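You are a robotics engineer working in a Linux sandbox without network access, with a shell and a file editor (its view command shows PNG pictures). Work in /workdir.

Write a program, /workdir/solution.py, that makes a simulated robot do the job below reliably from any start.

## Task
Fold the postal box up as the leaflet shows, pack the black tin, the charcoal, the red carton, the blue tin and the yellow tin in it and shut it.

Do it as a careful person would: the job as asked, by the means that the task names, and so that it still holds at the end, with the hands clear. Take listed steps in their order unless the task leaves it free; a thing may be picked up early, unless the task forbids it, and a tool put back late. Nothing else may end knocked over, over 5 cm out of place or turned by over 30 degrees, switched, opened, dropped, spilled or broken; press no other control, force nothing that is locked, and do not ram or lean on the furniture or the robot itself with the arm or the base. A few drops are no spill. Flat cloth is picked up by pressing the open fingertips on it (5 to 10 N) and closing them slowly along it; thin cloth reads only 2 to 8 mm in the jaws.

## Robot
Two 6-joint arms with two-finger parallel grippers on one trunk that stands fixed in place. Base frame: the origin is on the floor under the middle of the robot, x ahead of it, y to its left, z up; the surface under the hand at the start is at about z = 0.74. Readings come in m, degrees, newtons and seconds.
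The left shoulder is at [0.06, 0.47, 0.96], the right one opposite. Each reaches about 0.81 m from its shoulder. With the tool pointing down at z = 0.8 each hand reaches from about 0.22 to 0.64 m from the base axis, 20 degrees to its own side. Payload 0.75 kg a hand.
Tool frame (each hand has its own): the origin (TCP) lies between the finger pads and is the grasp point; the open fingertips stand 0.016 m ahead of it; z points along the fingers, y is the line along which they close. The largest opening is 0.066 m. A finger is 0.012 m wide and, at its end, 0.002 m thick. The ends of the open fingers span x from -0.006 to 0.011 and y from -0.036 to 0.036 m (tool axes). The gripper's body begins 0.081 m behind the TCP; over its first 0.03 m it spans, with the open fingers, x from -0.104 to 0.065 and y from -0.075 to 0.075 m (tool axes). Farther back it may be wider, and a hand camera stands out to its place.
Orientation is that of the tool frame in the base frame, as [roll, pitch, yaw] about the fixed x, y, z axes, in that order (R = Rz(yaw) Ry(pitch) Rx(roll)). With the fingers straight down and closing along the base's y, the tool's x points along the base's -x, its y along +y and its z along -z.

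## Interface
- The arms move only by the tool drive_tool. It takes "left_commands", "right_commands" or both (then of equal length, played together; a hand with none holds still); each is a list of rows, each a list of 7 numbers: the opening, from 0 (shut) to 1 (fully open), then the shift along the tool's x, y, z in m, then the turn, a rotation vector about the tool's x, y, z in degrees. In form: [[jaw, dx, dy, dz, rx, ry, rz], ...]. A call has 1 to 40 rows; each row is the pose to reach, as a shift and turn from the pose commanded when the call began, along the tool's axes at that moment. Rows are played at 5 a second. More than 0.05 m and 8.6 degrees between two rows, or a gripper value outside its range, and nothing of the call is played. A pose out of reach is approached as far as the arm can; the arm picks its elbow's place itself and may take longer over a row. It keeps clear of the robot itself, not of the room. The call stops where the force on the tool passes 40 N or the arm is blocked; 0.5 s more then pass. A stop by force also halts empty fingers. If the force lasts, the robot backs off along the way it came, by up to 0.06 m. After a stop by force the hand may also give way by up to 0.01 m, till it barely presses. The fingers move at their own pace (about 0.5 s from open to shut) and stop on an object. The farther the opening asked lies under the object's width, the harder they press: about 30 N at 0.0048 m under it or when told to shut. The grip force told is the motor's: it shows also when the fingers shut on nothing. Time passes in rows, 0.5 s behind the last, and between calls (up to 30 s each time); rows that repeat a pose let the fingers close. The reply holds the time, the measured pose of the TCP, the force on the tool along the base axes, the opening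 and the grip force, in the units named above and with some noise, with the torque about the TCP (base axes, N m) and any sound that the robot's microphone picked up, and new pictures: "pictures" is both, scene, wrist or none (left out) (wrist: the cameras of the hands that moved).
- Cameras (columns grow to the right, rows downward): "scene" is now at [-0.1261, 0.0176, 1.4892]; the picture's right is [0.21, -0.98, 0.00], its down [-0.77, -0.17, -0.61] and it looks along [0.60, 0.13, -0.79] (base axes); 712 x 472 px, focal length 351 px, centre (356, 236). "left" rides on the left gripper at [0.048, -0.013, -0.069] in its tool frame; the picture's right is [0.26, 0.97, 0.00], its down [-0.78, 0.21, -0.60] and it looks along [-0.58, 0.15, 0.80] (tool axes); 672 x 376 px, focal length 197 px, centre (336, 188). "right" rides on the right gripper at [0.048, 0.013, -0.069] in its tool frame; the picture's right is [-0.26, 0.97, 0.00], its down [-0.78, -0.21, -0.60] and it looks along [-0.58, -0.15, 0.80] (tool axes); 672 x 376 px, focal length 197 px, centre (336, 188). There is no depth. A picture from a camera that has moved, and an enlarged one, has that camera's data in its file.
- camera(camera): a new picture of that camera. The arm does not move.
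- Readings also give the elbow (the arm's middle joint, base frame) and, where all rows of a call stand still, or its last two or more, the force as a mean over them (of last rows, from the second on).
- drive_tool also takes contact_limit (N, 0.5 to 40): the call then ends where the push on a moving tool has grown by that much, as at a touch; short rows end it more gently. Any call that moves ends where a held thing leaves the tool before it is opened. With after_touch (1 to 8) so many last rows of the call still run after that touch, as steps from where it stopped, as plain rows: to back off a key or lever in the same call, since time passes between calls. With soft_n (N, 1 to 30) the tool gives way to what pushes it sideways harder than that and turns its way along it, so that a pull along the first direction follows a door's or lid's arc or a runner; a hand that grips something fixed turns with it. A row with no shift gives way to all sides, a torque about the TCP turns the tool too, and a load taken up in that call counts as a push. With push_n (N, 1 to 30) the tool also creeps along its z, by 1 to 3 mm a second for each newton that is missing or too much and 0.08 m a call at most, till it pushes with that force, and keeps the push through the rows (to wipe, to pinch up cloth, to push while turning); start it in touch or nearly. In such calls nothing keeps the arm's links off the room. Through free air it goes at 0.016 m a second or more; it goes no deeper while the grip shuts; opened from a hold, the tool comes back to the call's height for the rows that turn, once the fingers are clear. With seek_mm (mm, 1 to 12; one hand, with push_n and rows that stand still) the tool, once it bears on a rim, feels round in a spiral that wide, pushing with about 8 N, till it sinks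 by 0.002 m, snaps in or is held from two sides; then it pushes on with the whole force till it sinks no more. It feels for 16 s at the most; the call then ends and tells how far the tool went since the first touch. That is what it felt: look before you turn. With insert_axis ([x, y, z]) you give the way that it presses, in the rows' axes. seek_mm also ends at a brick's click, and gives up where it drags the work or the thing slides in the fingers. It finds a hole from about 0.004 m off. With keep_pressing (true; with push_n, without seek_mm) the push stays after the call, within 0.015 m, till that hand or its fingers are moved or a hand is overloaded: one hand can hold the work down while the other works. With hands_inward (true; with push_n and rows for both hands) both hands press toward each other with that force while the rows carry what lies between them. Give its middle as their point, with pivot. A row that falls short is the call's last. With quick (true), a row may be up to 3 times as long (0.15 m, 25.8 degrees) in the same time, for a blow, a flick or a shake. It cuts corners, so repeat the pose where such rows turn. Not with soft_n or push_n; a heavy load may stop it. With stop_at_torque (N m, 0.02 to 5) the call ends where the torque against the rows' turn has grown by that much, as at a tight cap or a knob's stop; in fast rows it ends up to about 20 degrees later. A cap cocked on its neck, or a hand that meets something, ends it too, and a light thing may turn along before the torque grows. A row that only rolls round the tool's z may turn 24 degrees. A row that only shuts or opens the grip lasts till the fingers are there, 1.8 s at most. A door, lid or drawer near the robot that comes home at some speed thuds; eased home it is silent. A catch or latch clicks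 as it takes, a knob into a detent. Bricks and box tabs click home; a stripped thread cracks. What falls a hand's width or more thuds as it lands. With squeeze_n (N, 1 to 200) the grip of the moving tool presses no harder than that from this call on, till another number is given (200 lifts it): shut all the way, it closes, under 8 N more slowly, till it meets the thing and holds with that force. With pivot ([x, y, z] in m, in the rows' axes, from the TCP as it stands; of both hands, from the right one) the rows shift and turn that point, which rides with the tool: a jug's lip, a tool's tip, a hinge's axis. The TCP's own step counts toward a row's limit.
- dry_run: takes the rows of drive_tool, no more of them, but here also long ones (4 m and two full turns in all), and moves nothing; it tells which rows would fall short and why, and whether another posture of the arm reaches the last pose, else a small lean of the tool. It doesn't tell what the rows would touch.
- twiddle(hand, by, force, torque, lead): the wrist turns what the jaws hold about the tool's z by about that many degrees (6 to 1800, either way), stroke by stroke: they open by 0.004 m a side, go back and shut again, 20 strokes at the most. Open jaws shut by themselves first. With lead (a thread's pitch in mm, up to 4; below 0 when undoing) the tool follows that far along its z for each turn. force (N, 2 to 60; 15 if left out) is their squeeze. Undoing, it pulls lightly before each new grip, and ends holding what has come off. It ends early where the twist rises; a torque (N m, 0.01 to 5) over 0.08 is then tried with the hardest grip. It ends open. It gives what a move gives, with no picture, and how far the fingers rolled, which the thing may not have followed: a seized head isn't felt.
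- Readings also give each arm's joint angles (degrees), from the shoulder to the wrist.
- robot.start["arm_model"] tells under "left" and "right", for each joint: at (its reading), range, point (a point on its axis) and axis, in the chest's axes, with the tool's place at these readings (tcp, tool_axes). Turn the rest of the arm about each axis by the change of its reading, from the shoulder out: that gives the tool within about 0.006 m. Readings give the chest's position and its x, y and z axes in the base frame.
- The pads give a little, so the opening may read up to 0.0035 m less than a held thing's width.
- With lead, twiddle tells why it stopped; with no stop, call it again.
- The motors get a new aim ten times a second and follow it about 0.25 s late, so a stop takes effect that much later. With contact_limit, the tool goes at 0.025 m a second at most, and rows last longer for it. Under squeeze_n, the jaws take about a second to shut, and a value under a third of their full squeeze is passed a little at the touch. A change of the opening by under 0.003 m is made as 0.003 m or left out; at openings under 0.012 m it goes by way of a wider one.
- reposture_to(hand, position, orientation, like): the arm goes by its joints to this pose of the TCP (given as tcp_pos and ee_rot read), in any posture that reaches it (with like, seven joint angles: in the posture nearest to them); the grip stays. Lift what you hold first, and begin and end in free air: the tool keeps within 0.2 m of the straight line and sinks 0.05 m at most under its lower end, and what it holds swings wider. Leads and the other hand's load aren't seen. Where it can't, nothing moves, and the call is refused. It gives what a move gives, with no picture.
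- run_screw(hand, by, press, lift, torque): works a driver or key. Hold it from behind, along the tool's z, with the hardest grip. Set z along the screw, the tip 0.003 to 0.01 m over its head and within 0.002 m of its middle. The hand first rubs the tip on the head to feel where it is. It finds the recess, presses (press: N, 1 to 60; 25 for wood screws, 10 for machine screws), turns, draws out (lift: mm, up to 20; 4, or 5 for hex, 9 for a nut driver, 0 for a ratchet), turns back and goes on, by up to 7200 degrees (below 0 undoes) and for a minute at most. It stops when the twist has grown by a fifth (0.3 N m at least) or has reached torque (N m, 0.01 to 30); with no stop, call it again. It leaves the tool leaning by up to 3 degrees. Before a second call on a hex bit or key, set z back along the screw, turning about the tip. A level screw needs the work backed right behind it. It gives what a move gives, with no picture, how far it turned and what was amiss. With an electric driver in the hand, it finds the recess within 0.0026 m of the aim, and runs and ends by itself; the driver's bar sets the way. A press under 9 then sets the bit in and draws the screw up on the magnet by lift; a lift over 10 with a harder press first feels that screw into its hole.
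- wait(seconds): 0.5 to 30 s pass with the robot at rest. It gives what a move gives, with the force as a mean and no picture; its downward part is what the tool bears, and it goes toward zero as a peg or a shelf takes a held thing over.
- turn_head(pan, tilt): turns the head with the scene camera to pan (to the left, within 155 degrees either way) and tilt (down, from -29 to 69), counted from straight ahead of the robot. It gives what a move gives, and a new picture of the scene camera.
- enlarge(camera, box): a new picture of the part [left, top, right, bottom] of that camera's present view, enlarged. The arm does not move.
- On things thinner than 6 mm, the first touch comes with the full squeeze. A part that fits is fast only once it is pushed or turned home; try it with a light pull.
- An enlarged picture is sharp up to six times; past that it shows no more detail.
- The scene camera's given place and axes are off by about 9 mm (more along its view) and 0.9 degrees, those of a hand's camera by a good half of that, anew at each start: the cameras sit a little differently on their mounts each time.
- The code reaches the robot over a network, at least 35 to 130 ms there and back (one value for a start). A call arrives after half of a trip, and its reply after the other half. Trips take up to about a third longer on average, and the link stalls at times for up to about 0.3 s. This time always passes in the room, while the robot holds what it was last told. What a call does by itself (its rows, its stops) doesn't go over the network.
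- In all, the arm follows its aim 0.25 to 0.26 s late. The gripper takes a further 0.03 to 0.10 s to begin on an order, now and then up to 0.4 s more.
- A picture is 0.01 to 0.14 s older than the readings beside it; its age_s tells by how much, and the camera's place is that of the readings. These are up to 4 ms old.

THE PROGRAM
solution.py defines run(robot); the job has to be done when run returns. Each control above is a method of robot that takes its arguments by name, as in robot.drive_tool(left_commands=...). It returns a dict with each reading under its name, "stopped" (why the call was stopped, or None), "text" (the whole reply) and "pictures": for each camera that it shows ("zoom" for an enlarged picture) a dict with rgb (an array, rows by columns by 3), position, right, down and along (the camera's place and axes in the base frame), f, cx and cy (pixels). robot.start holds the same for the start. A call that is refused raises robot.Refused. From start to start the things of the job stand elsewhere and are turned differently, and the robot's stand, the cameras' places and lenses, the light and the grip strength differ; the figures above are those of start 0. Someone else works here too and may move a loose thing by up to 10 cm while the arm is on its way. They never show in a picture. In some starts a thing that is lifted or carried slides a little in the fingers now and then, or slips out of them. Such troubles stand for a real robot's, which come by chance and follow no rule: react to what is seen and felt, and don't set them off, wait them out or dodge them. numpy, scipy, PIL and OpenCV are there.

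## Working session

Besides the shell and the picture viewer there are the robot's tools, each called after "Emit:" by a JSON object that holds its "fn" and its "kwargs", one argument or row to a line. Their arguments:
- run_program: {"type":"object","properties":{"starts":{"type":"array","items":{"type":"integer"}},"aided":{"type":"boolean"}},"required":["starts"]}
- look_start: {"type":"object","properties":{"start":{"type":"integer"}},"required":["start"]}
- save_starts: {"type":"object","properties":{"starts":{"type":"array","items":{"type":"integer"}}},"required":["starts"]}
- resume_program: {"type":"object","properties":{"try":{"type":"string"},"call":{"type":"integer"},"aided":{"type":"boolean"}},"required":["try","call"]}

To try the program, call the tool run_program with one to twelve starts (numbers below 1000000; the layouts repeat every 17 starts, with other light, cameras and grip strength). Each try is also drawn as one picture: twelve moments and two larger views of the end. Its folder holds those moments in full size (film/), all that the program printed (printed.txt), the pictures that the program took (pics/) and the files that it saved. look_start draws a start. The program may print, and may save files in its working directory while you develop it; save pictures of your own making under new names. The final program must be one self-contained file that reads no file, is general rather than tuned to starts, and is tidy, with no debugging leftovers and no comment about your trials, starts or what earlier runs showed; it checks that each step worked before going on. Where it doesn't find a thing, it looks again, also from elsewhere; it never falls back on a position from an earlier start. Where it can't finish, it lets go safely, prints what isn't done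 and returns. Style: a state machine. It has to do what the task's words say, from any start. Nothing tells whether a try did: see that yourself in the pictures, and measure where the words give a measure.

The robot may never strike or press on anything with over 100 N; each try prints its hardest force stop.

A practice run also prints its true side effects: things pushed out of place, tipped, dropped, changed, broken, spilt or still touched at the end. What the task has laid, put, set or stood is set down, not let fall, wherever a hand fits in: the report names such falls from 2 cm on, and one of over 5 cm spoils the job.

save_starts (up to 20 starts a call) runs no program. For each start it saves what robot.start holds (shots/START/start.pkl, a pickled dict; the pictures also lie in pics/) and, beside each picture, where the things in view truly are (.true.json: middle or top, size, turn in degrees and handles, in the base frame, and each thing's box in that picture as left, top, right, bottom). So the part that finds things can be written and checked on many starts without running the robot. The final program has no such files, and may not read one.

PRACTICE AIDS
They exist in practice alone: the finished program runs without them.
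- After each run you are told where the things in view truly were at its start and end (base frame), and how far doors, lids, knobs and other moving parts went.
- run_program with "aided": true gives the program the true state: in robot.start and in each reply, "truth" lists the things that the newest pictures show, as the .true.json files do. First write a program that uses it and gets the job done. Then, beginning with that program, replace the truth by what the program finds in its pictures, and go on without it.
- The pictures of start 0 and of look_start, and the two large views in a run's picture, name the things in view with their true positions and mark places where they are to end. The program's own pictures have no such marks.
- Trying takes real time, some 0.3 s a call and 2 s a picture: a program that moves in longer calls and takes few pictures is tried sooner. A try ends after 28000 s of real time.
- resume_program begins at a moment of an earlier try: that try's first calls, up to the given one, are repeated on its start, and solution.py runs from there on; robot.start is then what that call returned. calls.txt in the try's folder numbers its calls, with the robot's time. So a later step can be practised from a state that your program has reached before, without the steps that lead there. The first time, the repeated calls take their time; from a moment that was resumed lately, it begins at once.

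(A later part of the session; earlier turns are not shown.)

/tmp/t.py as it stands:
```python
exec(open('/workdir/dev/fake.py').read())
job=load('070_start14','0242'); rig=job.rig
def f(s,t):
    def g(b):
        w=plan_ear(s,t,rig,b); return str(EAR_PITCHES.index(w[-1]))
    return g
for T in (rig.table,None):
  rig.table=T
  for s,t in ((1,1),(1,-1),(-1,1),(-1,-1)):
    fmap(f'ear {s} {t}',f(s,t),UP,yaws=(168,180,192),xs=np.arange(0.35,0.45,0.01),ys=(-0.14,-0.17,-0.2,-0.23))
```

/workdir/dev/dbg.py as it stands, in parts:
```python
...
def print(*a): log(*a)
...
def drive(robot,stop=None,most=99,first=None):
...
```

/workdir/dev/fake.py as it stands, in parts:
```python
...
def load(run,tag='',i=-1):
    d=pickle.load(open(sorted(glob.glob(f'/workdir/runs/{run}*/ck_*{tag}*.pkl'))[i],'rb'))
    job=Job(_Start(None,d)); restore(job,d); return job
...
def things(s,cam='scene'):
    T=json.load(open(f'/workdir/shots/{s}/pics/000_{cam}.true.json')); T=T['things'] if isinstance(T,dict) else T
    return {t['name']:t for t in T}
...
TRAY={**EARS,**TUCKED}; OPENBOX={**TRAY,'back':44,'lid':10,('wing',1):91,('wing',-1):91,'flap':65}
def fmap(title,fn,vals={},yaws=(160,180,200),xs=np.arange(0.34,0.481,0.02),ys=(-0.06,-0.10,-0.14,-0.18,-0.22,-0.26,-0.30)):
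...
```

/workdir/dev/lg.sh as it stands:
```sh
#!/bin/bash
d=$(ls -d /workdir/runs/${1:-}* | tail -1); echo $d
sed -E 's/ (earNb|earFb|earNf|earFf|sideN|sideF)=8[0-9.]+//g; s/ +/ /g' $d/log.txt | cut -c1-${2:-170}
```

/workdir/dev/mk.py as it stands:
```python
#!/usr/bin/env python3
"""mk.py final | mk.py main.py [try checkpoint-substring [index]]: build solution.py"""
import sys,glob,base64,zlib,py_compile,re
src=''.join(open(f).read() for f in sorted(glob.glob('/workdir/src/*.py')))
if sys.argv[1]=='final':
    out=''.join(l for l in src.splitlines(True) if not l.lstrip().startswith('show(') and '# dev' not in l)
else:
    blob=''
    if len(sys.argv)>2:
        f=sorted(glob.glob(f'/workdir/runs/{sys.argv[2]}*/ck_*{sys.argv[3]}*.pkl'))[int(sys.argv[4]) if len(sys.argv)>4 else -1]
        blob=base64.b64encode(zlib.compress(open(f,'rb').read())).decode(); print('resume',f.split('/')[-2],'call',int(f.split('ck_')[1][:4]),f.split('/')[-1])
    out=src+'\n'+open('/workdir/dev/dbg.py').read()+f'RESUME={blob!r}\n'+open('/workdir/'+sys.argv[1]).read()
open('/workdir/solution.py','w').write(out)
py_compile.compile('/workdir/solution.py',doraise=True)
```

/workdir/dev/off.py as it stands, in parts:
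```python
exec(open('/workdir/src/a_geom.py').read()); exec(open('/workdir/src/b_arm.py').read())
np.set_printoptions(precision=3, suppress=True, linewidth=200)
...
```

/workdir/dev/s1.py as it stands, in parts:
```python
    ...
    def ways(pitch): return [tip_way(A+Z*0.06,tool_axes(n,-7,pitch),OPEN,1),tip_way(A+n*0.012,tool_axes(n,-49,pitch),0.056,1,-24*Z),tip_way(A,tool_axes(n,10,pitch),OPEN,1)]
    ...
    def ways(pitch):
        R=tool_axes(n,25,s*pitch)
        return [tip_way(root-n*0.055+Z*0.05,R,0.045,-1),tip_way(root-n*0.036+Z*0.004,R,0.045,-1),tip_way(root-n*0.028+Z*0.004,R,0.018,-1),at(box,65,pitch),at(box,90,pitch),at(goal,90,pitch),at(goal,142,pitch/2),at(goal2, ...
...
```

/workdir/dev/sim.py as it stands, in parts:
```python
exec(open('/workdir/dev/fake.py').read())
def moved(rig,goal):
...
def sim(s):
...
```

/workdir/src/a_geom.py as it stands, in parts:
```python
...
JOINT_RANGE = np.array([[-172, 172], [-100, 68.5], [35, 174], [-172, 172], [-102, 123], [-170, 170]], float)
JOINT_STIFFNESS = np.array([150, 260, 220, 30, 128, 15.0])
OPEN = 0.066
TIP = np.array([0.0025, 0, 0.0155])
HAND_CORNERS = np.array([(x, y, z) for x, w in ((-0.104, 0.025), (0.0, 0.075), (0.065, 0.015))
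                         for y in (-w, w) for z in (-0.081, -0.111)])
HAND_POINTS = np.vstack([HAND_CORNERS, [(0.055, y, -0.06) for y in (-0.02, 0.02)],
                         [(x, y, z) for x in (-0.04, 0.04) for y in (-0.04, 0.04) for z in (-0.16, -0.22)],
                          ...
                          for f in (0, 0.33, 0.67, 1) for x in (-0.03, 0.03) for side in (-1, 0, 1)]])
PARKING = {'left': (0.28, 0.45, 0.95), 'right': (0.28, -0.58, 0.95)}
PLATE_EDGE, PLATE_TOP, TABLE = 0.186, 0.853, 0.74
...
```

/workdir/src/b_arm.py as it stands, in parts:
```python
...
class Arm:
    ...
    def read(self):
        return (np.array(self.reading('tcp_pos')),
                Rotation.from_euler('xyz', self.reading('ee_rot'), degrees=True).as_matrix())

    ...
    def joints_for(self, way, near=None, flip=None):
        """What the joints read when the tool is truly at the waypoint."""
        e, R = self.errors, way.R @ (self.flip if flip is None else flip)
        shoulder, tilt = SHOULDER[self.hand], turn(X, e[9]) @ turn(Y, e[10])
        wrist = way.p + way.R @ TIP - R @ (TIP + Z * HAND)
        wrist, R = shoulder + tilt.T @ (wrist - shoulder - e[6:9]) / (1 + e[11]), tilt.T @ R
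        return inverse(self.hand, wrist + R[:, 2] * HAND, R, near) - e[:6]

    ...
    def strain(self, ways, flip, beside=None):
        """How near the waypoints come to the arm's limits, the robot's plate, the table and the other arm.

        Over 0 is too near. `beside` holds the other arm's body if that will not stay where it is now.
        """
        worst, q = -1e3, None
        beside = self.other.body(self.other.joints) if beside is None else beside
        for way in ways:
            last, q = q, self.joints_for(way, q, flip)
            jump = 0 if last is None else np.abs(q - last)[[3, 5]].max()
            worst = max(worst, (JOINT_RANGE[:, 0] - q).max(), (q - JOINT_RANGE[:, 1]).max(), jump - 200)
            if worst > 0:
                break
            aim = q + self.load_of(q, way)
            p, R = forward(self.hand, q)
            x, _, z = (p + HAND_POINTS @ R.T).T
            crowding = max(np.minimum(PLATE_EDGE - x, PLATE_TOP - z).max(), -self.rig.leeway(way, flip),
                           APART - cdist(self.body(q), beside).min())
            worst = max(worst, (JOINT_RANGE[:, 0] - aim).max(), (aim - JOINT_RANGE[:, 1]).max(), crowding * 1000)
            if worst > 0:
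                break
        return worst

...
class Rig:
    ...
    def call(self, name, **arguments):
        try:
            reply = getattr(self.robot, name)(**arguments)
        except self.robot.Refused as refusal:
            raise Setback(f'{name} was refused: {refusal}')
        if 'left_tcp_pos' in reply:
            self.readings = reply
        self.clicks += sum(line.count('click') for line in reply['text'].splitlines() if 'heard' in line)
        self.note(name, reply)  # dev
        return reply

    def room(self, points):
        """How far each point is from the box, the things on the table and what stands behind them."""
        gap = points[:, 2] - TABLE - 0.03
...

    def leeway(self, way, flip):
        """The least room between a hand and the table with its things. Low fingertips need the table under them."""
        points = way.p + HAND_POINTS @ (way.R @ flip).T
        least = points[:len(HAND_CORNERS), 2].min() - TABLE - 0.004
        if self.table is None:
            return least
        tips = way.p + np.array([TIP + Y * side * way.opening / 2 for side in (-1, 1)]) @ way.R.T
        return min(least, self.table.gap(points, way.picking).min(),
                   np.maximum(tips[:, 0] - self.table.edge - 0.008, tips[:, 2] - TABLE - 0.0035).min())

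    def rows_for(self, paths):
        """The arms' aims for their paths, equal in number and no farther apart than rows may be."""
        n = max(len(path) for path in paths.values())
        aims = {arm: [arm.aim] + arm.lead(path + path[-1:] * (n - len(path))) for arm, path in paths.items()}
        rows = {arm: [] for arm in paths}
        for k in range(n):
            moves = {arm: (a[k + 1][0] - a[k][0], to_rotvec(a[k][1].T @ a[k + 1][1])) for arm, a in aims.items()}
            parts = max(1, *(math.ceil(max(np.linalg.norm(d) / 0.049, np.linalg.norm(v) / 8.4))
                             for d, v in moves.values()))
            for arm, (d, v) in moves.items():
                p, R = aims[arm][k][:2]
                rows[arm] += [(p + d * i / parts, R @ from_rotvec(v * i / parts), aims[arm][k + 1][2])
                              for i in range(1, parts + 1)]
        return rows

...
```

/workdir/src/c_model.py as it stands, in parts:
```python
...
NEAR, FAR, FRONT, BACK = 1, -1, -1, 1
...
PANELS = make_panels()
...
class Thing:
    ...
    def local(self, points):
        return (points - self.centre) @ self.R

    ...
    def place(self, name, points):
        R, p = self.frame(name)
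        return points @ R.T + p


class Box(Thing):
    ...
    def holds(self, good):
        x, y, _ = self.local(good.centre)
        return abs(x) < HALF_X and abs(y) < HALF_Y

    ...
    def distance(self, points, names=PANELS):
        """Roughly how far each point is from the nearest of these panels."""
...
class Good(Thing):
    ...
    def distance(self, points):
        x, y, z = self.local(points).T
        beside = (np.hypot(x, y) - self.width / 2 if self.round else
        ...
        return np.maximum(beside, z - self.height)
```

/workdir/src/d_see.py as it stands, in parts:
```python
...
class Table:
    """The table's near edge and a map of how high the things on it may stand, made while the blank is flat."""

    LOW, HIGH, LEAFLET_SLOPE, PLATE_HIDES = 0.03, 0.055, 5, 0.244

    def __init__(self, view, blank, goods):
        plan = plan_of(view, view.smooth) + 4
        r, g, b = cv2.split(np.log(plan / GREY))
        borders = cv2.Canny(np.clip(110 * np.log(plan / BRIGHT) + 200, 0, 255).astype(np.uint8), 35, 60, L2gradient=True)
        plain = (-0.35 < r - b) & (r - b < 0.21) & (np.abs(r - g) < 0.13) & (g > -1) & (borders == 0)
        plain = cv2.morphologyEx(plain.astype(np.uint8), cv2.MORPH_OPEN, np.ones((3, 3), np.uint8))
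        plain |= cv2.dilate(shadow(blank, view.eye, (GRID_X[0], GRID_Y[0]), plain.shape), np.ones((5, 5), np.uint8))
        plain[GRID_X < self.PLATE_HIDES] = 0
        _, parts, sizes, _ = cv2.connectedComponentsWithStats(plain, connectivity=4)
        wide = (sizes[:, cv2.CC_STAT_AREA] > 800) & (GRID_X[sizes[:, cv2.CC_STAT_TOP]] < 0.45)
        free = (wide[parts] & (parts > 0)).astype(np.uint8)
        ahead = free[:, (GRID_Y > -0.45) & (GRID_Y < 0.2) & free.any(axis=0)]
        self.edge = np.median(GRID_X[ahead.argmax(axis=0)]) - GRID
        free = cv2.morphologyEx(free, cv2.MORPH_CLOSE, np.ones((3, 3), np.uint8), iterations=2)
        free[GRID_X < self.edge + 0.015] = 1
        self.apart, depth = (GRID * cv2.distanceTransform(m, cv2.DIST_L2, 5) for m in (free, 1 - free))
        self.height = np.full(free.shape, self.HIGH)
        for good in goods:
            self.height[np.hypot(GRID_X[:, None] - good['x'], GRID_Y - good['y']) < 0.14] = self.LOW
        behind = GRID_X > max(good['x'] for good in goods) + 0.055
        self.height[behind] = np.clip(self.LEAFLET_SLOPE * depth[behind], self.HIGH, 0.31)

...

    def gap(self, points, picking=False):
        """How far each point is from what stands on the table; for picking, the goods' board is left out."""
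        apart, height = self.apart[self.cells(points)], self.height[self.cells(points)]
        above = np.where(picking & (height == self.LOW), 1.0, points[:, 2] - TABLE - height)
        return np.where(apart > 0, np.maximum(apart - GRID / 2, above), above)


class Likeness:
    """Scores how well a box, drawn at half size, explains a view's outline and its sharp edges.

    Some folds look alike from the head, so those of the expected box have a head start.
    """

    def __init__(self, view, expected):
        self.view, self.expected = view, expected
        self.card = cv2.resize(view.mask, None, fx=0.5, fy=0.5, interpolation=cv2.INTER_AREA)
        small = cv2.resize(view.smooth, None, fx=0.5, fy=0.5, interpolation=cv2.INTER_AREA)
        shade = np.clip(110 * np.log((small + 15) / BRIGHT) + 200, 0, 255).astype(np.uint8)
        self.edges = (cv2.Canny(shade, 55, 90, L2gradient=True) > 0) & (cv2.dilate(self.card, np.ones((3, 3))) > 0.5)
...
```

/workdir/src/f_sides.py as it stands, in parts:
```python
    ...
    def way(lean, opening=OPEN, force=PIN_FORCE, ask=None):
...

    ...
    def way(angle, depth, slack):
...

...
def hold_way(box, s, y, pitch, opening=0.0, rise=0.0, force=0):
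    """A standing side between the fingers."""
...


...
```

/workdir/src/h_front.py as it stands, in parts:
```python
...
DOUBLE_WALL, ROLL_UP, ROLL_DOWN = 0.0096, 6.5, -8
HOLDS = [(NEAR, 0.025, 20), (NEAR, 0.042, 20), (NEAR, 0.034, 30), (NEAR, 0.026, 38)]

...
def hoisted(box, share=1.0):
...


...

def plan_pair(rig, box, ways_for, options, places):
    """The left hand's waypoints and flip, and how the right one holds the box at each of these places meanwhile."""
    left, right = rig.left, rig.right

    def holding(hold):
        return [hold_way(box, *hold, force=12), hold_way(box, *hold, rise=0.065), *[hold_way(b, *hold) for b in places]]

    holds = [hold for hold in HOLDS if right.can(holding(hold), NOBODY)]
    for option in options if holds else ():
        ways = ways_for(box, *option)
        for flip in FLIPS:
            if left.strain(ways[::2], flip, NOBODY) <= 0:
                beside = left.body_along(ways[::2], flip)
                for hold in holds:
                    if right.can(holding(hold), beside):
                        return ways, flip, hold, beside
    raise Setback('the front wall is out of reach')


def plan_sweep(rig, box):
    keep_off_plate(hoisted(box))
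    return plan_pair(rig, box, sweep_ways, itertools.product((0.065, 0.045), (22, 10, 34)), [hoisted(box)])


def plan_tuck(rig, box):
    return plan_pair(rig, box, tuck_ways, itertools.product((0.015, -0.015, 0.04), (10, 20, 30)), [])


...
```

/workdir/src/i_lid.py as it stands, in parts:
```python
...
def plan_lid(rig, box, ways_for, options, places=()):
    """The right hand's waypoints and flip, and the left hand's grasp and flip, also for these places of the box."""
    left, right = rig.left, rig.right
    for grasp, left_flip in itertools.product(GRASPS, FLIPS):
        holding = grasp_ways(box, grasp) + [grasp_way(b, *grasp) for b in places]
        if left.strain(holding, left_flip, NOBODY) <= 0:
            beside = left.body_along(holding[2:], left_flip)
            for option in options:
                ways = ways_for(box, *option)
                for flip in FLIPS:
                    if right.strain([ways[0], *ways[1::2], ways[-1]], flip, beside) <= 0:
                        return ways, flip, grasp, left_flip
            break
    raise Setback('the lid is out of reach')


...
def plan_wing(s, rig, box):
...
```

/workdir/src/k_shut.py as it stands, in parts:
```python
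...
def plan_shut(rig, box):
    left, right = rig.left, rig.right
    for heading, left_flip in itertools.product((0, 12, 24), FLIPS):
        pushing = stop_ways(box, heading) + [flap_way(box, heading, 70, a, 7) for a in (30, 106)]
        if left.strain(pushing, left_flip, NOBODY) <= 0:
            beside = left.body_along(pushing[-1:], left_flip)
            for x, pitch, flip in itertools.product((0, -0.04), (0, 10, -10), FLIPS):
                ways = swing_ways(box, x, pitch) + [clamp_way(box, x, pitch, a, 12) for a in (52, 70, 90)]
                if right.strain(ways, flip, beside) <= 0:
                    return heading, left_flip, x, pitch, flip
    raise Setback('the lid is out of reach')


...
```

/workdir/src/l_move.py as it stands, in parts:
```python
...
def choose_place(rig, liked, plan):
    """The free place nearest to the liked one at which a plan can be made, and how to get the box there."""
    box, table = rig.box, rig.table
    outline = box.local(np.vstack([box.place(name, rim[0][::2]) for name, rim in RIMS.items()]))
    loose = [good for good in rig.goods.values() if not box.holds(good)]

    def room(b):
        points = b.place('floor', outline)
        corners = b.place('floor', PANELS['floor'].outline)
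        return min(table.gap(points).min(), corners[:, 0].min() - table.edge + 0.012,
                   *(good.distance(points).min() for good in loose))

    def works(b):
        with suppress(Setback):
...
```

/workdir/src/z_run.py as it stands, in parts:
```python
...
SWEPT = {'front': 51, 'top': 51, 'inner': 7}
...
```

```bash
cd /workdir && python3 - <<'EOF'
s=open('src/b_arm.py').read()
a=s.index("HAND_POINTS = np.vstack("); b=s.index("PARKING =")
s=s[:a]+'''HAND_BODY = np.vstack([HAND_CORNERS, [(0.055, y, -0.06) for y in (-0.02, 0.02)],
                       [(x, y, z) for x in (-0.04, 0.04) for y in (-0.04, 0.04) for z in (-0.16, -0.22)]])
FINGERS = np.array([(x * f, side * (0.035 + 0.035 * f), 0.016 - 0.09 * f)
                    for f in (0, 0.33, 0.67, 1) for x in (-0.03, 0.03) for side in (-1, 0, 1)])
HAND_POINTS = np.vstack([HAND_BODY, FINGERS])
'''+s[b:]
s=s.replace("""        points = way.p + HAND_POINTS @ (way.R @ flip).T
        least""","""        fingers = FINGERS - np.sign(FINGERS) * Y * (OPEN - way.opening) / 2
        points = way.p + np.vstack([HAND_BODY, fingers]) @ (way.R @ flip).T
        least""")
open('src/b_arm.py','w').write(s)
EOF
sed -i 's/for T in (rig.table,None):/for T in (rig.table,):/' /tmp/t.py; python3 /tmp/t.py;  (timeout 550 python3 dev/sim.py 0 1 2 4 5 6 7 8 > /tmp/s1.txt 2>&1 &  timeout 550 python3 dev/sim.py 9 10 11 12 13 14 15 16 > /tmp/s2.txt 2>&1; wait); cat /tmp/s1.txt /tmp/s2.txt | sed -E 's/<side /</g; s/ 0s>/>/g; s/0\././g'
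```

```text
ear 1 1  x= [0.35 0.36 0.37 0.38 0.39 0.4  0.41 0.42 0.43 0.44 0.45] (168, 180, 192)
  y=-0.14 ...--------   .----------   -0---------
  y=-0.17 ...--------   .----------   000000-00--
  y=-0.20 ...00000000   .0000000000   00000000000
  y=-0.23 ...00000000   .0000000000   00000000000
  22 ms each
ear 1 -1  x= [0.35 0.36 0.37 0.38 0.39 0.4  0.41 0.42 0.43 0.44 0.45] (168, 180, 192)
  y=-0.14 -----------   .----------   ...--------
  y=-0.17 2----------   .----------   ...--------
  y=-0.20 2211111----   .-111122221   ...12222211
  y=-0.23 111111-----   .-112221111   ...11111111
  23 ms each
ear -1 1  x= [0.35 0.36 0.37 0.38 0.39 0.4  0.41 0.42 0.43 0.44 0.45] (168, 180, 192)
  y=-0.14 -----------   -----------   -0-------..
  y=-0.17 -----------   -----------   000000-00--
  y=-0.20 00000000000   00000000000   00000000000
  y=-0.23 00000000000   00000000000   00000000000
  23 ms each
ear -1 -1  x= [0.35 0.36 0.37 0.38 0.39 0.4  0.41 0.42 0.43 0.44 0.45] (168, 180, 192)
  y=-0.14 --.........   -..........   ...........
  y=-0.17 ----.......   ---........   --1........
  y=-0.20 100111.....   111111.....   --1111.....
  y=-0.23 11111111...   11111111...   --111111...
  10 ms each
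0 edge .240 4s lbeofs bfs rfs ffsu <.430 -.175 186> lbeons bns rns fnsu finbe finfe <.368 -.175 180> fifbe fiffe ffwu <.393 -.087 174 2s> fiwd pth fbwu finw fifw ffi pth pbt <.368 -.037 186> pc prc pbt pyt <.380 -.125 180> sl DONE
1 edge .240 5s lbeons <_ear .430 -.137 168 1s> bns rns fnsu <.380 -.150 162> lbeofs bfs rfs ffsu <.368 -.150 180> finbe finfe fifbe <.343 -.150 180> fiffe <.393 -.150 180> ffwu <.393 -.087 174 2s> fiwd pth fbwu finw fifw ffi pth pbt <.368 -.037 186> pc prc pbt pyt <.380 -.100 180> sl DONE
2 edge .248 6s lbeons <_ear .430 -.137 168 1s> bns rns fnsu <.380 -.150 162> lbeofs bfs rfs ffsu <.368 -.137 180> finbe finfe fifbe <.343 -.150 180> fiffe <.393 -.137 174> ffwu <.393 -.087 174 2s> fiwd pth fbwu finw fifw ffi pth <.368 -.037 186 1s> pbt pc prc pbt pyt <.380 -.100 180> sl DONE
4 edge .248 6s lbeons bns rns fnsu <.380 -.187 168> lbeofs bfs rfs ffsu <.368 -.187 192 2s> finbe STUCK at fold in the near front ear: there is no room for the next fold (4s)
5 edge .240 36s lbeofs bfs rfs ffsu <.443 -.187 186> lbeons bns rns fnsu <.368 -.237 180 2s> finbe finfe fifbe fiffe ffwu STUCK at fold the inner wall down: there is no room for the next fold (33s)
6 edge .248 5s lbeons <_ear .443 -.175 180 1s> bns rns fnsu <.380 -.187 162> lbeofs bfs rfs ffsu <.368 -.175 180> finbe finfe fifbe fiffe ffwu <.393 -.087 174 2s> fiwd pth fbwu finw fifw ffi pth pbt <.368 -.037 186> pc prc pbt pyt <.393 -.125 186> sl DONE
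7 edge .248 4s lbeons bns rns fnsu <.380 -.187 168> lbeofs bfs rfs ffsu finbe finfe fifbe <.368 -.200 180> fiffe ffwu <.393 -.087 174 2s> fiwd pth fbwu finw fifw ffi pth <.368 -.050 186 1s> pbt pc prc pbt pyt <.393 -.137 186> sl DONE
8 edge .300 27s lbeons <_ear .443 -.212 186> bns rns fnsu <.405 -.225 174 1s> lbeofs bfs rfs ffsu <.405 -.262 186 1s> finbe <.418 -.275 192 2s> finfe fifbe fiffe <.405 -.212 180> ffwu STUCK at fold the inner wall down: there is no room for the next fold (23s)
9 edge .240 7s lbeofs bfs rfs ffsu <.443 -.225 186> lbeons bns rns fnsu <.368 -.237 198 2s> finbe STUCK at fold in the near front ear: there is no room for the next fold (4s)
10 edge .240 4s lbeons <_ear .443 -.175 180> bns rns fnsu <.380 -.187 168> lbeofs bfs rfs ffsu finbe finfe fifbe <.368 -.200 180> fiffe ffwu <.393 -.087 174 2s> fiwd pth fbwu finw fifw ffi pth <.368 -.062 186 1s> pbt pc prc pbt pyt <.380 -.137 186> sl DONE
11 edge .240 12s lbeofs bfs rfs ffsu <.443 -.187 186> lbeons bns rns fnsu <.368 -.225 180 1s> finbe finfe fifbe fiffe ffwu <.380 -.100 174 7s> fiwd pth <.393 -.125 180> fbwu finw fifw ffi pth <.368 -.075 186 1s> pbt pc prc pbt pyt <.380 -.175 180 2s> sl DONE
12 edge .248 4s lbeons <_ear .443 -.175 180> bns rns fnsu <.380 -.187 168> lbeofs bfs rfs ffsu finbe finfe fifbe <.368 -.200 180> fiffe ffwu <.393 -.087 174 2s> fiwd pth fbwu finw fifw ffi pth pbt <.368 -.037 186> pc prc pbt pyt <.380 -.137 180> sl DONE
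13 edge .248 4s lbeons bns rns fnsu <.380 -.187 168> lbeofs bfs rfs ffsu finbe finfe fifbe <.368 -.200 180> fiffe ffwu <.393 -.087 174 2s> fiwd pth fbwu finw fifw ffi pth <.368 -.037 186 1s> pbt pc prc pbt pyt <.380 -.137 180> sl DONE
14 edge .248 4s lbeons bns rns fnsu <.380 -.187 168> lbeofs bfs rfs ffsu finbe finfe fifbe <.368 -.200 180> fiffe ffwu <.393 -.087 174 2s> fiwd pth fbwu finw fifw ffi pth <.368 -.037 186 1s> pbt pc prc pbt pyt <.393 -.137 180> sl DONE
15 edge .248 4s lbeons <_ear .443 -.175 180> bns rns fnsu <.380 -.187 162> lbeofs bfs rfs ffsu <.368 -.187 180> finbe finfe fifbe fiffe ffwu <.393 -.087 174 2s> fiwd pth fbwu finw fifw ffi pth <.368 -.037 186 1s> pbt pc prc pbt pyt <.380 -.125 180> sl DONE
16 edge .244 4s lbeons bns rns fnsu <.380 -.187 168> lbeofs bfs rfs ffsu finbe finfe fifbe fiffe ffwu <.393 -.087 174 2s> fiwd pth fbwu finw fifw ffi pth <.368 -.037 186 1s> pbt pc prc pbt pyt <.380 -.125 180> sl DONETraceback (most recent call last):
  File "<stdin>", line 2, in <module>
ValueError: substring not found
```

```bash
cd /workdir && python3 - <<'EOF'
s=open('src/a_geom.py').read()
a=s.index("HAND_POINTS = np.vstack("); b=s.index("PARKING =")
s=s[:a]+'''HAND_BODY = np.vstack([HAND_CORNERS, [(0.055, y, -0.06) for y in (-0.02, 0.02)],
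                       [(x, y, z) for x in (-0.04, 0.04) for y in (-0.04, 0.04) for z in (-0.16, -0.22)]])
FINGERS = np.array([(x * f, side * (0.035 + 0.035 * f), 0.016 - 0.09 * f)
                    for f in (0, 0.33, 0.67, 1) for x in (-0.03, 0.03) for side in (-1, 0, 1)])
HAND_POINTS = np.vstack([HAND_BODY, FINGERS])
'''+s[b:]
open('src/a_geom.py','w').write(s)
s=open('src/b_arm.py').read()
a=s.index("    def leeway("); b=s.index("    def rows_for(")
s=s[:a]+'''    def gap(self, points, picking=False):
        """The least room between these points and the things on the table, the box left out."""
        low = points[points[:, 2] < TABLE + 0.06]
        goods = [good for good in self.goods.values() if len(low) and not picking and not self.box.holds(good)]
        return min([self.table.gap(points, picking).min()] + [good.distance(low).min() - 0.005 for good in goods])

    def leeway(self, way, flip):
        """The least room between a hand and the table with its things. Low fingertips need the table under them."""
        fingers = FINGERS - np.sign(FINGERS) * Y * (OPEN - way.opening) / 2
        points = way.p + np.vstack([HAND_BODY, fingers]) @ (way.R @ flip).T
        least = points[:len(HAND_CORNERS), 2].min() - TABLE - 0.004
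        if self.table is None:
            return least
        tips = way.p + np.array([TIP + Y * side * way.opening / 2 for side in (-1, 1)]) @ way.R.T
        return min(least, self.gap(points, way.picking),
                   np.maximum(tips[:, 0] - self.table.edge - 0.008, tips[:, 2] - TABLE - 0.0035).min())

'''+s[b:]
s=s.replace("""        return reply


    def back_out""","""        return reply

    def back_out""")
open('src/b_arm.py','w').write(s)
s=open('src/d_see.py').read()
s=s.replace("LOW, HIGH, LEAFLET_SLOPE, PLATE_HIDES = 0.03,","LOW, HIGH, LEAFLET_SLOPE, PLATE_HIDES = 0.012,")
s=s.replace("GRID_Y - good['y']) < 0.14] = self.LOW","GRID_Y - good['y']) < 0.125] = self.LOW")
open('src/d_see.py','w').write(s)
s=open('src/l_move.py').read()
s=s.replace("""    loose = [good for good in rig.goods.values() if not box.holds(good)]
""","")
s=s.replace("""        points = b.place('floor', outline)
        corners = b.place('floor', PANELS['floor'].outline)
        return min(table.gap(points).min(), corners[:, 0].min() - table.edge + 0.012,
                   *(good.distance(points).min() for good in loose))
""","""        corners = b.place('floor', PANELS['floor'].outline)
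        return min(rig.gap(b.place('floor', outline)), corners[:, 0].min() - rig.table.edge + 0.012)
""").replace("    box, table = rig.box, rig.table\n","    box = rig.box\n")
open('src/l_move.py','w').write(s)
s=open('src/h_front.py').read()
s=s.replace("(NEAR, 0.026, 38)]","(NEAR, 0.026, 38), (FAR, 0.03, 15)]")
s=s.replace("itertools.product((0.015, -0.015, 0.04), (10, 20, 30))","itertools.product((0.015, -0.015, 0.035), (10, 20, 30, 38))")
open('src/h_front.py','w').write(s)
EOF
cat > /tmp/t.py <<'EOF'
exec(open('/workdir/dev/fake.py').read())
job=load('070_start14','0324'); rig=job.rig; rig.table=None
def f(b):
    w,flip,hold,_=plan_tuck(rig,b); return str(HOLDS.index(hold))
fmap('tuck',f,{**EARS,**SWEPT},yaws=(156,168,180),ys=(-0.1,-0.12,-0.14,-0.16,-0.18,-0.2))
b=rig.box; print(b.local(hold_way(b,NEAR,0.03,30).p), b.local(hold_way(b,FAR,0.03,30).p))
EOF
python3 /tmp/t.py; cat > dev/simall.sh <<'EOF'
cd /workdir; A=(${@:-0 1 2 4 5 6 7 8 9 10 11 12 13 14 15 16}); printf "%s\n" "${A[@]}" | timeout 560 xargs -P2 -n1 python3 dev/sim.py 2>&1 | sort -n | sed -E 's/<side /</g; s/ 0s>/>/g; s/0\././g; s/(lbeo[nf]s|b[nf]s|r[nf]s) //g'
EOF
bash dev/simall.sh 4 5 8 9 11 1
```

```text
tuck  x= [0.34 0.36 0.38 0.4  0.42 0.44 0.46 0.48] (156, 168, 180)
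  y=-0.10 44444444   44334444   443344..
  y=-0.12 44444444   44444444   4444444.
  y=-0.14 44444444   44444444   44444...
  y=-0.16 44444444   444444..   ........
  y=-0.18 444444..   444.....   ........
  y=-0.20 4444....   ........   ........
  48 ms each
[0.098 0.04  0.032] [-0.101  0.036  0.034]
1 edge .240 3s <_ear .430 -.137 168 1s> fnsu <.380 -.150 162> ffsu <.368 -.150 180> finbe finfe fifbe <.343 -.150 180> fiffe ffwu <.393 -.100 180> fiwd pth fbwu finw fifw ffi pth pbt <.368 -.037 186> pc prc pbt pyt sl DONE
4 edge .248 3s fnsu <.380 -.187 168> ffsu finbe finfe fifbe fiffe ffwu <.393 -.100 180> fiwd pth fbwu finw fifw ffi pth <.368 -.075 186 2s> pbt pc prc pbt pyt sl DONE
5 edge .240 4s ffsu <.443 -.187 186> fnsu finbe finfe <.368 -.200 180> fifbe fiffe ffwu <.393 -.100 180> fiwd pth fbwu finw fifw ffi pth <.368 -.087 186 2s> pbt pc prc pbt pyt sl DONE
8 edge .300 131s <_ear .443 -.212 186> fnsu <.405 -.225 174 1s> ffsu finbe <.405 -.212 180> finfe fifbe fiffe ffwu <.405 -.137 174 1s> fiwd pth fbwu finw fifw ffi pth STUCK at pack the black tin: there is no room for the next fold (128s)
9 edge .240 22s ffsu <.443 -.225 186> fnsu finbe finfe <.368 -.225 186> fifbe fiffe ffwu <.405 -.150 168 2s> fiwd pth fbwu finw fifw ffi pth <.343 -.137 186 17s> pbt pc prc pbt pyt sl DONE
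11 edge .240 3s ffsu <.443 -.187 186> fnsu finbe finfe <.368 -.200 180> fifbe fiffe ffwu <.393 -.100 180> fiwd pth fbwu finw fifw ffi pth pbt <.368 -.075 186 1s> pc prc pbt pyt sl DONE
```

```bash
cd /workdir && python3 - <<'EOF'
s=open('src/h_front.py').read()
s=s.replace(", (FAR, 0.03, 15)]","]")
s=s.replace("def plan_pair(rig, box, ways_for, options, places):","def plan_pair(rig, box, ways_for, options, holds, places):")
s=s.replace("holds = [hold for hold in HOLDS if","holds = [hold for hold in holds if")
s=s.replace("(22, 10, 34)), [hoisted(box)])","(22, 10, 34)), HOLDS, [hoisted(box)])")
s=s.replace("(10, 20, 30, 38)), [])","(10, 20, 30, 38)),\n                     [*HOLDS, (FAR, 0.03, 15)], [])")
open('src/h_front.py','w').write(s)
s=open('dev/dbg.py').read()
open('dev/dbg.py','w').write(s)
EOF
cat > dev/t2.py <<'EOF'
def run(robot):
    VERBOSE.update(['pack','shut']); drive(robot,most=2)
EOF
python3 dev/mk.py dev/t2.py 072_start14 decide
```

```text
resume 072_start14 call 374 ck_0374_decide.pkl
```

Emit:
{"fn": "resume_program", "kwargs": {
  "try": "072_start14",
  "call": 374,
  "aided": true
}}

```text
start 14: the program ran to its end; ended at 798 s after 79 calls; force stops 0; side effects: post box front is still touched; post box inner is still touched; post box left dust is still touched; post box flap is still touched; picture: runs/073_start14/film.png
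truly, at the start (base frame, m): postal box middle [0.42, -0.142, 0.741], turned -168.0 degrees; black tin middle [0.544, 0.13, 0.758], turned -85.0 degrees; postal box inside top [0.421, -0.144, 0.743], turned -168.0 degrees; charcoal middle [0.469, 0.133, 0.758], turned -92.0 degrees; red carton middle [0.404, 0.135, 0.757], turned -99.0 degrees; blue tin middle [0.34, 0.173, 0.758], turned -92.0 degrees; yellow tin middle [0.308, 0.104, 0.758], turned -92.0 degrees; picture ledge middle [0.505, 0.272, 0.748], turned 0.0 degrees; easel upright middle [0.505, 0.363, 0.749], turned -90.0 degrees; top rail middle [0.35, 0.35, 0.746], turned -90.0 degrees; easel foot middle [0.5, 0.42, 0.766], turned -90.0 degrees; postal box right front ear middle [0.28, -0.063, 0.741], turned to -0.0 degrees (shut 90.0, open 0.0); postal box front wall middle [0.398, -0.039, 0.741], turned to -0.0 degrees (shut 90.0, open 0.0); postal box wall top middle [0.392, -0.012, 0.741], turned to -0.0 degrees (shut 90.0, open 0.0); postal box right side middle [0.302, -0.168, 0.741], turned to 0.0 degrees (shut 90.0, open 0.0); order board middle [0.424, 0.134, 0.744], turned -92.0 degrees
truly, at the end (base frame, m): postal box middle [0.375, -0.095, 0.742], turned -178.0 degrees; black tin middle [0.544, 0.13, 0.758], turned -85.0 degrees; postal box inside top [0.375, -0.097, 0.743], turned -178.0 degrees; charcoal middle [0.469, 0.133, 0.758], turned -92.0 degrees; red carton middle [0.404, 0.135, 0.757], turned -99.0 degrees; blue tin middle [0.34, 0.173, 0.758], turned -92.0 degrees; yellow tin middle [0.308, 0.104, 0.758], turned -92.0 degrees; postal box inner wall middle [0.372, -0.02, 0.766], turned to 94.5 degrees (shut 90.0, open 0.0); postal box front wall middle [0.371, -0.013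, 0.766], turned to 90.1 degrees (shut 90.0, open 0.0); postal box wall top middle [0.372, -0.017, 0.79], turned to 86.1 degrees (shut 90.0, open 0.0); postal box right front ear middle [0.304, -0.019, 0.766], turned to 89.6 degrees (shut 90.0, open 0.0); postal box left lid wing middle [0.458, -0.258, 0.837], turned to 148.0 degrees (shut 90.0, open 0.0); postal box lid flap middle [0.384, -0.336, 0.894], turned to -16.3 degrees (shut 90.0, open 0.0); postal box left front ear middle [0.439, -0.014, 0.766], turned to 89.6 degrees (shut 90.0, open 0.0); postal box lid middle [0.382, -0.266, 0.828], turned to 7.7 degrees (shut 90.0, open 0.0); postal box right side middle [0.278, -0.099, 0.766], turned to 89.0 degrees (shut 90.0, open 0.0)
truly, parts that move: postal box right front ear turns from 90 (shut) to 0 (open) degrees: -0 at the start, -0 to 102.5 on the way, 89.6 at the end; postal box front wall turns from 90 (shut) to 0 (open) degrees: -0 at the start, -0 to 90.5 on the way, 90.1 at the end; postal box wall top turns from 90 (shut) to 0 (open) degrees: -0 at the start, -0 to 88.3 on the way, 86.1 at the end; postal box right side turns from 90 (shut) to 0 (open) degrees: 0 at the start, 0 to 89.7 on the way, 89 at the end; postal box lid flap turns from 90 (shut) to 0 (open) degrees: 0.2 at the start, -16.3 to 1.5 on the way, -16.3 at the end; postal box right back ear turns from 90 (shut) to 0 (open) degrees: 83.1 at the start, 82.5 to 85.3 on the way, 84.3 at the end; postal box back wall turns from 90 (shut) to 0 (open) degrees: 0 at the start, -0.4 to 1.1 on the way, -0 at the end; postal box inner wall turns from 90 (shut) to 0 (open) degrees: 1.5 at the start, 1.5 to 109.8 on the way, 94.5 at the end
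halted too many setbacks
calls 453 t=798 last: fold in the far wing; again: {('move', 'fold in the near front ear'): 2, ('move', 'fold the inner wall down'): 2, 'fold in the near wing': 3, 'setbacks': 2}
   fold fold in the near wing: a hand fell short of its path
   fold fold in the near wing: a hand fell short of its path
   fold fold in the far wing: a hand fell short of its path
```

```bash
cd /workdir && dev/lg.sh | grep -v TRUE
```

```text
/workdir/runs/073_start14
[374] == fold fold the back wall up
 under r err [ 0.5 -1.4 0.1] [-0.5 0.2 -0. ] F [6.4, -2.1, -5.2] w 0.066 0.1
 lowered l err [-0.6 2.9 -0.8] [-0. 0.4 0. ] F [-4.7, 10.3, 16.4] w 0.0083 27.6
 up r err [ 0.4 0.5 -2.4] [-0.1 0.2 -0.1] F [-6.2, -4.9, 0.7] w 0.066 0.0
[390] survey t=684.2 true [0.385, -0.092] 179, est [ 0.389 -0.1 ] 179.0, back=/45, lid=/10, flap=1.4/0, sideF=/84
[390] == fold fold in the near wing
 [396] TEXT right hand out of reach, approached as far as the arm can: row 4 (row 4: the arm can't take that pose from this posture; short by 0.017 m and 2.0 degrees)
 SETBACK a hand fell short of its path ['fold:2262', 'twist:1776', 'move:387', 'follow:493']
setback: a hand fell short of its path
[396] == recover 
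[405] survey t=708.5 true [0.384, -0.09] 179, est [ 0.389 -0.098] 178.9, wingN=/4
[405] == fold fold in the near wing
 [411] TEXT right hand out of reach, approached as far as the arm can: row 4 (row 4: the arm can't take that pose from this posture; short by 0.008 m and 1.0 degrees)
 SETBACK a hand fell short of its path ['fold:2262', 'twist:1776', 'move:387', 'follow:493']
setback: a hand fell short of its path
[411] == recover 
 [414] TEXT right hand out of reach, approached as far as the arm can: row 1 (row 1: the arm can't take that pose from this posture; short by 0.009 m and 0.0 degrees)
 [422] TEXT right hand out of reach, approached as far as the arm can: row 1 (row 1: the arm can't take that pose from this posture; short by 0.027 m and 2.0 degrees)
[425] survey t=735.2 true [0.378, -0.096] -176, est [ 0.381 -0.105] -176.7, back=/39, earNf=/85
[425] == fold fold in the near wing
 pinched r err [0.5 0.3 0.7] [-0.2 -0.4 0.3] F [8.9, 0.5, -3.9] w 0.0019 28.4
 half r err [0.5 1. 0.6] [ 0. -0.7 1. ] F [-3.7, -1.1, -0.7] w 0.002 28.1
 twisted r err [ 1.8 -0.6 -0.7] [ 0.5 -0.6 1. ] F [-4.4, -0.3, 0.6] w 0.0024 28.5
[444] survey t=776.1 true [0.376, -0.096] -177, est [ 0.38 -0.105] -177.8, lid=/8, flap=-1.4/0, wingN=/92
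[444] == fold fold in the far wing
 pinched r err [ 0.2 -0.2 0. ] [-0.1 0. 0.1] F [-12.9, -1.3, 1.0] w 0.0019 28.3
 half r err [ 1.5 -1.2 0.2] [-0.4 0.1 -0.6] F [12.8, 3.1, -2.7] w 0.0019 28.3
 [453] TEXT right hand out of reach, approached as far as the arm can: row 17 (row 17: joint 6 at its end (1 is at the shoulder); short by 0.003 m and 3.0 degrees)
 SETBACK a hand fell short of its path ['fold:2262', 'twist:1783', 'move:387', 'follow:493']
halted too many setbacks
calls 453 t=798 last: fold in the far wing; again: {('move', 'fold in the near front ear'): 2, ('move', 'fold the inner wall down'): 2, 'fold in the near wing': 3, 'setba
```

```bash
cd /workdir && cat > /tmp/t.py <<'EOF'
exec(open('/workdir/dev/fake.py').read())
for ck,s in (('0390',1),('0425',1),('0444',-1)):
    job=load('073_start14',ck); rig=job.rig; ways,flip,grasp,lf=plan_wing(s,rig,rig.box); q=None; print(ck,len(ways))
    for k,w in enumerate(ways):
        q=rig.right.joints_for(w,q,flip)
        if k in (0,1,4,8,12,16,len(ways)-1): print('  ',k,q.round(0))
d=pickle.load(open('shots/0/start.pkl','rb')); print([ (j['range']) for j in d['arm_model']['right']['joints']] if 'joints' in d['arm_model']['right'] else d['arm_model']['right'])
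EOF
python3 /tmp/t.py
```

```text
0390 25
   0 [ 37. -45. 164.  21.  19.  29.]
   1 [ 39. -23. 163. -36.  -4.  86.]
   4 [ 39. -23. 163. -36.  -4.  86.]
   8 [ 47. -14. 140.  -9.  37. 112.]
   12 [ 34.   2. 119.  12.  64. 131.]
   16 [ 18.  15. 111.  31.  80. 154.]
   24 [ 35.  -4. 116.   8.  71. 128.]
0425 25
   0 [  3. -39. 167.  69.  40. -38.]
   1 [ 17. -17. 166. 113.  30. -77.]
   4 [ 17. -17. 166. 113.  30. -77.]
   8 [ 33. -16. 145.  13.  31.  81.]
   12 [ 25.   2. 123.  19.  62. 114.]
   16 [ 12.  18. 111.  32.  82. 140.]
   24 [ 25.  -7. 122.  15.  68. 110.]
0444 25
   0 [  1.  50.  52.  40. 107. -11.]
   1 [  4.  48.  64.  41.  97. -15.]
   4 [  4.  48.  64.  41.  97. -15.]
   8 [ 12.  35.  74.  27.  84. -57.]
   12 [  16.   18.  101.   26.   55. -105.]
   16 [ 11.  11. 123.  61.  35. 168.]
   24 [ 14.  16.  94.  23.  67. -96.]
{'at': [52.99, 22.2, 0.0, 73.9, 0.13, 84.64, 52.86], 'range': [[-175.0, 175.0], [-104.0, 70.0], [0.0, 0.0], [2.0, 178.0], [-175.0, 175.0], [-105.0, 126.0], [-175.0, 175.0]], 'point': [[0.06, -0.47, -0.0481], [0.06, -0.47, 0.0], [0.06, -0.47, 0.0], [0.1614, -0.3354, 0.2553], [0.2811, -0.1766, 0.234], [0.341, -0.0972, 0.2234], [0.34, -0.0982, 0.1186]], 'axis': [[0.0, 0.0, 1.0], [-0.7986, 0.6019, 0.0], [0.0, 0.0, 0.0], [-0.7986, 0.6019, 0.0], [0.5985, 0.7941, -0.1063], [-0.7984, 0.6021, 0.0022], [-0.0096, -0.009, -0.9999]], 'slides': [False, False, False, False, False, False, False], 'tcp': [0.3391, -0.099, 0.0236], 'tool_axes': [[-1.0, -0.0013, 0.0088], [-0.0014, 1.0, -0.009], [-0.0088, -0.009, -0.9999]]}
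```

```bash
cd /workdir && python3 - <<'EOF'
s=open('src/b_arm.py').read()
s=s.replace('''            jump = 0 if last is None else np.abs(q - last)[[3, 5]].max()
            worst = max(worst, (JOINT_RANGE[:, 0] - q).max(), (q - JOINT_RANGE[:, 1]).max(), jump - 200)
''','''            jump = 0 if last is None else np.abs(q - last)[[3, 5]].max()
            worst = max(worst, (JOINT_RANGE[:, 0] - q).max(), (q - JOINT_RANGE[:, 1]).max(), jump - 200,
                        STRAIGHT_WRIST - q[4])
''')
s=s.replace("How near the waypoints come to the arm's limits, the robot's plate, the table and the other arm.","How near the waypoints come to the arm's limits, a straight wrist, the robot, the table and the other arm.")
open('src/b_arm.py','w').write(s)
s=open('src/a_geom.py').read()
s=s.replace("JOINT_STIFFNESS =","STRAIGHT_WRIST = 12\nJOINT_STIFFNESS =")
open('src/a_geom.py','w').write(s)
s=open('src/i_lid.py').read()
s=s.replace("right.strain([ways[0], *ways[1::2], ways[-1]], flip, beside)","right.strain(ways, flip, beside)")
open('src/i_lid.py','w').write(s)
EOF
cat > /tmp/t.py <<'EOF'
exec(open('/workdir/dev/fake.py').read())
job=load('073_start14','0390'); rig=job.rig; rig.table=None
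V={**TRAY,'back':44,'lid':10}
for nm,fn,v in (('raise',plan_raise,TRAY),('near',partial(plan_wing,1),V),('far',partial(plan_wing,-1),V),('flap',plan_flap,V),('shut',plan_shut,OPENBOX),('sweep',plan_sweep,EARS)):
    fmap(nm,lambda b:fn(rig,b),v,yaws=(156,168,180,192),ys=(-0.06,-0.1,-0.14,-0.18))
EOF
python3 /tmp/t.py
```

```text
raise  x= [0.34 0.36 0.38 0.4  0.42 0.44 0.46 0.48] (156, 168, 180, 192)
  y=-0.06 ---#####   -#######   ########   ########
  y=-0.10 ---#####   -#######   ########   ########
  y=-0.14 ---#####   -#######   ########   #######.
  y=-0.18 ---#####   -######.   #####...   ........
  9 ms each
near  x= [0.34 0.36 0.38 0.4  0.42 0.44 0.46 0.48] (156, 168, 180, 192)
  y=-0.06 ########   ########   ########   ########
  y=-0.10 ########   ########   ########   ########
  y=-0.14 ########   ########   ########   #######.
  y=-0.18 ########   #######.   #####...   ........
  11 ms each
far  x= [0.34 0.36 0.38 0.4  0.42 0.44 0.46 0.48] (156, 168, 180, 192)
  y=-0.06 ########   ########   #####...   #.......
  y=-0.10 ########   ########   ######..   ##......
  y=-0.14 ########   ########   #####...   ##......
  y=-0.18 ########   #######.   #####...   ........
  13 ms each
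flap  x= [0.34 0.36 0.38 0.4  0.42 0.44 0.46 0.48] (156, 168, 180, 192)
  y=-0.06 .#######   ########   ########   ########
  y=-0.10 .#######   ########   ########   ########
  y=-0.14 .#######   ########   ########   #######.
  y=-0.18 ..######   ..#####.   #####...   ........
  19 ms each
shut  x= [0.34 0.36 0.38 0.4  0.42 0.44 0.46 0.48] (156, 168, 180, 192)
  y=-0.06 ########   ########   ########   ########
  y=-0.10 ########   ########   ########   ########
  y=-0.14 ########   ########   ########   ########
  y=-0.18 ######..   ########   ########   ########
  10 ms each
sweep  x= [0.34 0.36 0.38 0.4  0.42 0.44 0.46 0.48] (156, 168, 180, 192)
  y=-0.06 ......##   ..######   ..######   ..###.##
  y=-0.10 .....###   ..######   ..######   ...#####
  y=-0.14 ....####   ..######   ..######   ...#####
  y=-0.18 ...#####   ..######   ..######   ...####.
  19 ms each
```

```bash
cd /workdir && python3 dev/mk.py dev/t2.py 073_start14 0390
```

```text
resume 073_start14 call 390 ck_0390_decide.pkl
```

Emit:
{"fn": "resume_program", "kwargs": {
  "try": "073_start14",
  "call": 390,
  "aided": true
}}

```text
start 14: the program ran to its end; ended at 827 s after 72 calls; force stops 0; side effects: none; picture: runs/074_start14/film.png
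truly, at the start (base frame, m): postal box middle [0.42, -0.142, 0.741], turned -168.0 degrees; black tin middle [0.544, 0.13, 0.758], turned -85.0 degrees; postal box inside top [0.421, -0.144, 0.743], turned -168.0 degrees; charcoal middle [0.469, 0.133, 0.758], turned -92.0 degrees; red carton middle [0.404, 0.135, 0.757], turned -99.0 degrees; blue tin middle [0.34, 0.173, 0.758], turned -92.0 degrees; yellow tin middle [0.308, 0.104, 0.758], turned -92.0 degrees; picture ledge middle [0.505, 0.272, 0.748], turned 0.0 degrees; easel upright middle [0.505, 0.363, 0.749], turned -90.0 degrees; top rail middle [0.35, 0.35, 0.746], turned -90.0 degrees; easel foot middle [0.5, 0.42, 0.766], turned -90.0 degrees; postal box right front ear middle [0.28, -0.063, 0.741], turned to -0.0 degrees (shut 90.0, open 0.0); postal box front wall middle [0.398, -0.039, 0.741], turned to -0.0 degrees (shut 90.0, open 0.0); postal box wall top middle [0.392, -0.012, 0.741], turned to -0.0 degrees (shut 90.0, open 0.0); postal box right side middle [0.302, -0.168, 0.741], turned to 0.0 degrees (shut 90.0, open 0.0); order board middle [0.424, 0.134, 0.744], turned -92.0 degrees
truly, at the end (base frame, m): postal box middle [0.384, -0.089, 0.741], turned 178.0 degrees; black tin middle [0.544, 0.13, 0.758], turned -85.0 degrees; postal box inside top [0.384, -0.09, 0.743], turned 178.0 degrees; charcoal middle [0.469, 0.133, 0.758], turned -92.0 degrees; red carton middle [0.404, 0.135, 0.757], turned -99.0 degrees; blue tin middle [0.34, 0.173, 0.758], turned -92.0 degrees; yellow tin middle [0.308, 0.104, 0.758], turned -92.0 degrees; ledge peg middle [0.333, 0.49, 0.747], turned -90.0 degrees; wing nut middle [0.335, 0.542, 0.749], turned -90.0 degrees; top rail middle [0.35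, 0.35, 0.746], turned -90.0 degrees; wing nut middle [0.335, 0.608, 0.749], turned -90.0 degrees; folded yellow painting shirt middle [0.46, -0.625, 0.771], turned -89.0 degrees; postal box lid flap middle [0.376, -0.325, 0.879], turned to 49.5 degrees (shut 90.0, open 0.0); folded yellow painting shirt middle [0.47, -0.62, 0.75], turned -91.0 degrees; ledge peg middle [0.333, 0.66, 0.747], turned -90.0 degrees; easel foot middle [0.5, 0.42, 0.766], turned -90.0 degrees
truly, parts that move: postal box right front ear turns from 90 (shut) to 0 (open) degrees: -0 at the start, -0 to 89.7 on the way, 89.6 at the end; postal box front wall turns from 90 (shut) to 0 (open) degrees: -0 at the start, -0 to 90.2 on the way, 89.4 at the end; postal box wall top turns from 90 (shut) to 0 (open) degrees: -0 at the start, -0 to 88.3 on the way, 85.5 at the end; postal box right side turns from 90 (shut) to 0 (open) degrees: 0 at the start, 0 to 89.1 on the way, 89 at the end; postal box lid flap turns from 90 (shut) to 0 (open) degrees: 0.2 at the start, -18.4 to 85.8 on the way, 49.5 at the end; postal box left side turns from 90 (shut) to 0 (open) degrees: 89.1 at the start, 89 to 89.1 on the way, 89 at the end; postal box right back ear turns from 90 (shut) to 0 (open) degrees: 82.5 at the start, 82.5 to 90 on the way, 83.2 at the end; postal box left back ear turns from 90 (shut) to 0 (open) degrees: 83.2 at the start, 83.2 to 85.5 on the way, 83.5 at the end
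halted too many setbacks
calls 462 t=825 last: fold the flap in; again: {('move', 'fold in the near front ear'): 2, ('move', 'fold the inner wall down'): 2, 'setbacks': 2}
   look : lost sight of the box
   look : lost sight of the box
   look : lost sight of the box
```

```bash
cd /workdir && dev/lg.sh | grep -v TRUE
```

```text
/workdir/runs/074_start14
[390] == fold fold in the near wing
 pinched r err [0.3 0.9 1.4] [ 0.2 -0.2 -0.1] F [7.4, 4.5, -0.3] w 0.0019 28.4
 half r err [-1.2 0.8 -0.8] [-0. 0. 0.5] F [-5.8, -3.0, -2.2] w 0.002 27.5
 twisted r err [-0.3 -0.4 -1.4] [ 0.1 -0.4 1.7] F [-5.0, -1.9, 1.1] w 0.0027 27.9
[410] survey t=727.3 true [0.384, -0.091] 178, est [ 0.39 -0.1 ] 178.1, back=/43, lid=/8, flap=-7.2/0, wingN=/91
[410] == fold fold in the far wing
 pinched r err [0.3 0. 0. ] [-0. -0.2 0.1] F [-2.2, -0.2, 0.3] w 0.0019 28.1
 half r err [ 1. -1.9 -0.1] [-0.2 -0.2 -0.5] F [14.3, 8.2, 0.6] w 0.002 28.0
 twisted r err [ 1.1 -3.8 0.9] [ 0.6 0. -1.5] F [8.1, 2.1, -2.6] w 0.0027 27.9
[430] survey t=772.5 true [0.384, -0.09] 178, est [ 0.39 -0.098] 177.9, earNf=/85, sideF=/86, wingF=/91
[430] == fold fold the flap in
 pinched r err [0.1 1.2 2.3] [ 0.3 -0.2 0.3] F [4.8, 4.7, -5.7] w 0.0019 27.8
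 half r err [-1. 0.7 -1.4] [ 0.7 0.1 -0.2] F [-2.2, -4.8, 0.7] w 0.002 28.4
 twisted r err [-0.4 15.6 3.4] [ 2.5 -0.8 2.1] F [-3.8, 8.1, 11.7] w 0.0049 27.0
 SETBACK lost sight of the box ['state:2418', 'look:2245', 'survey:2355', 'survey:1110']
setback: lost sight of the box
[452] == recover 
 SETBACK lost sight of the box ['state:2418', 'look:2245', 'survey:2355', 'survey:1110']
setback: lost sight of the box
[457] == recover 
 SETBACK lost sight of the box ['state:2418', 'look:2245', 'survey:2355', 'survey:1110']
halted too many setbacks
calls 462 t=825 last: fold the flap in; again: {('move', 'fold in the near front ear'): 2, ('move', 'fold the inner wall down'): 2, 'setbacks': 2}
```

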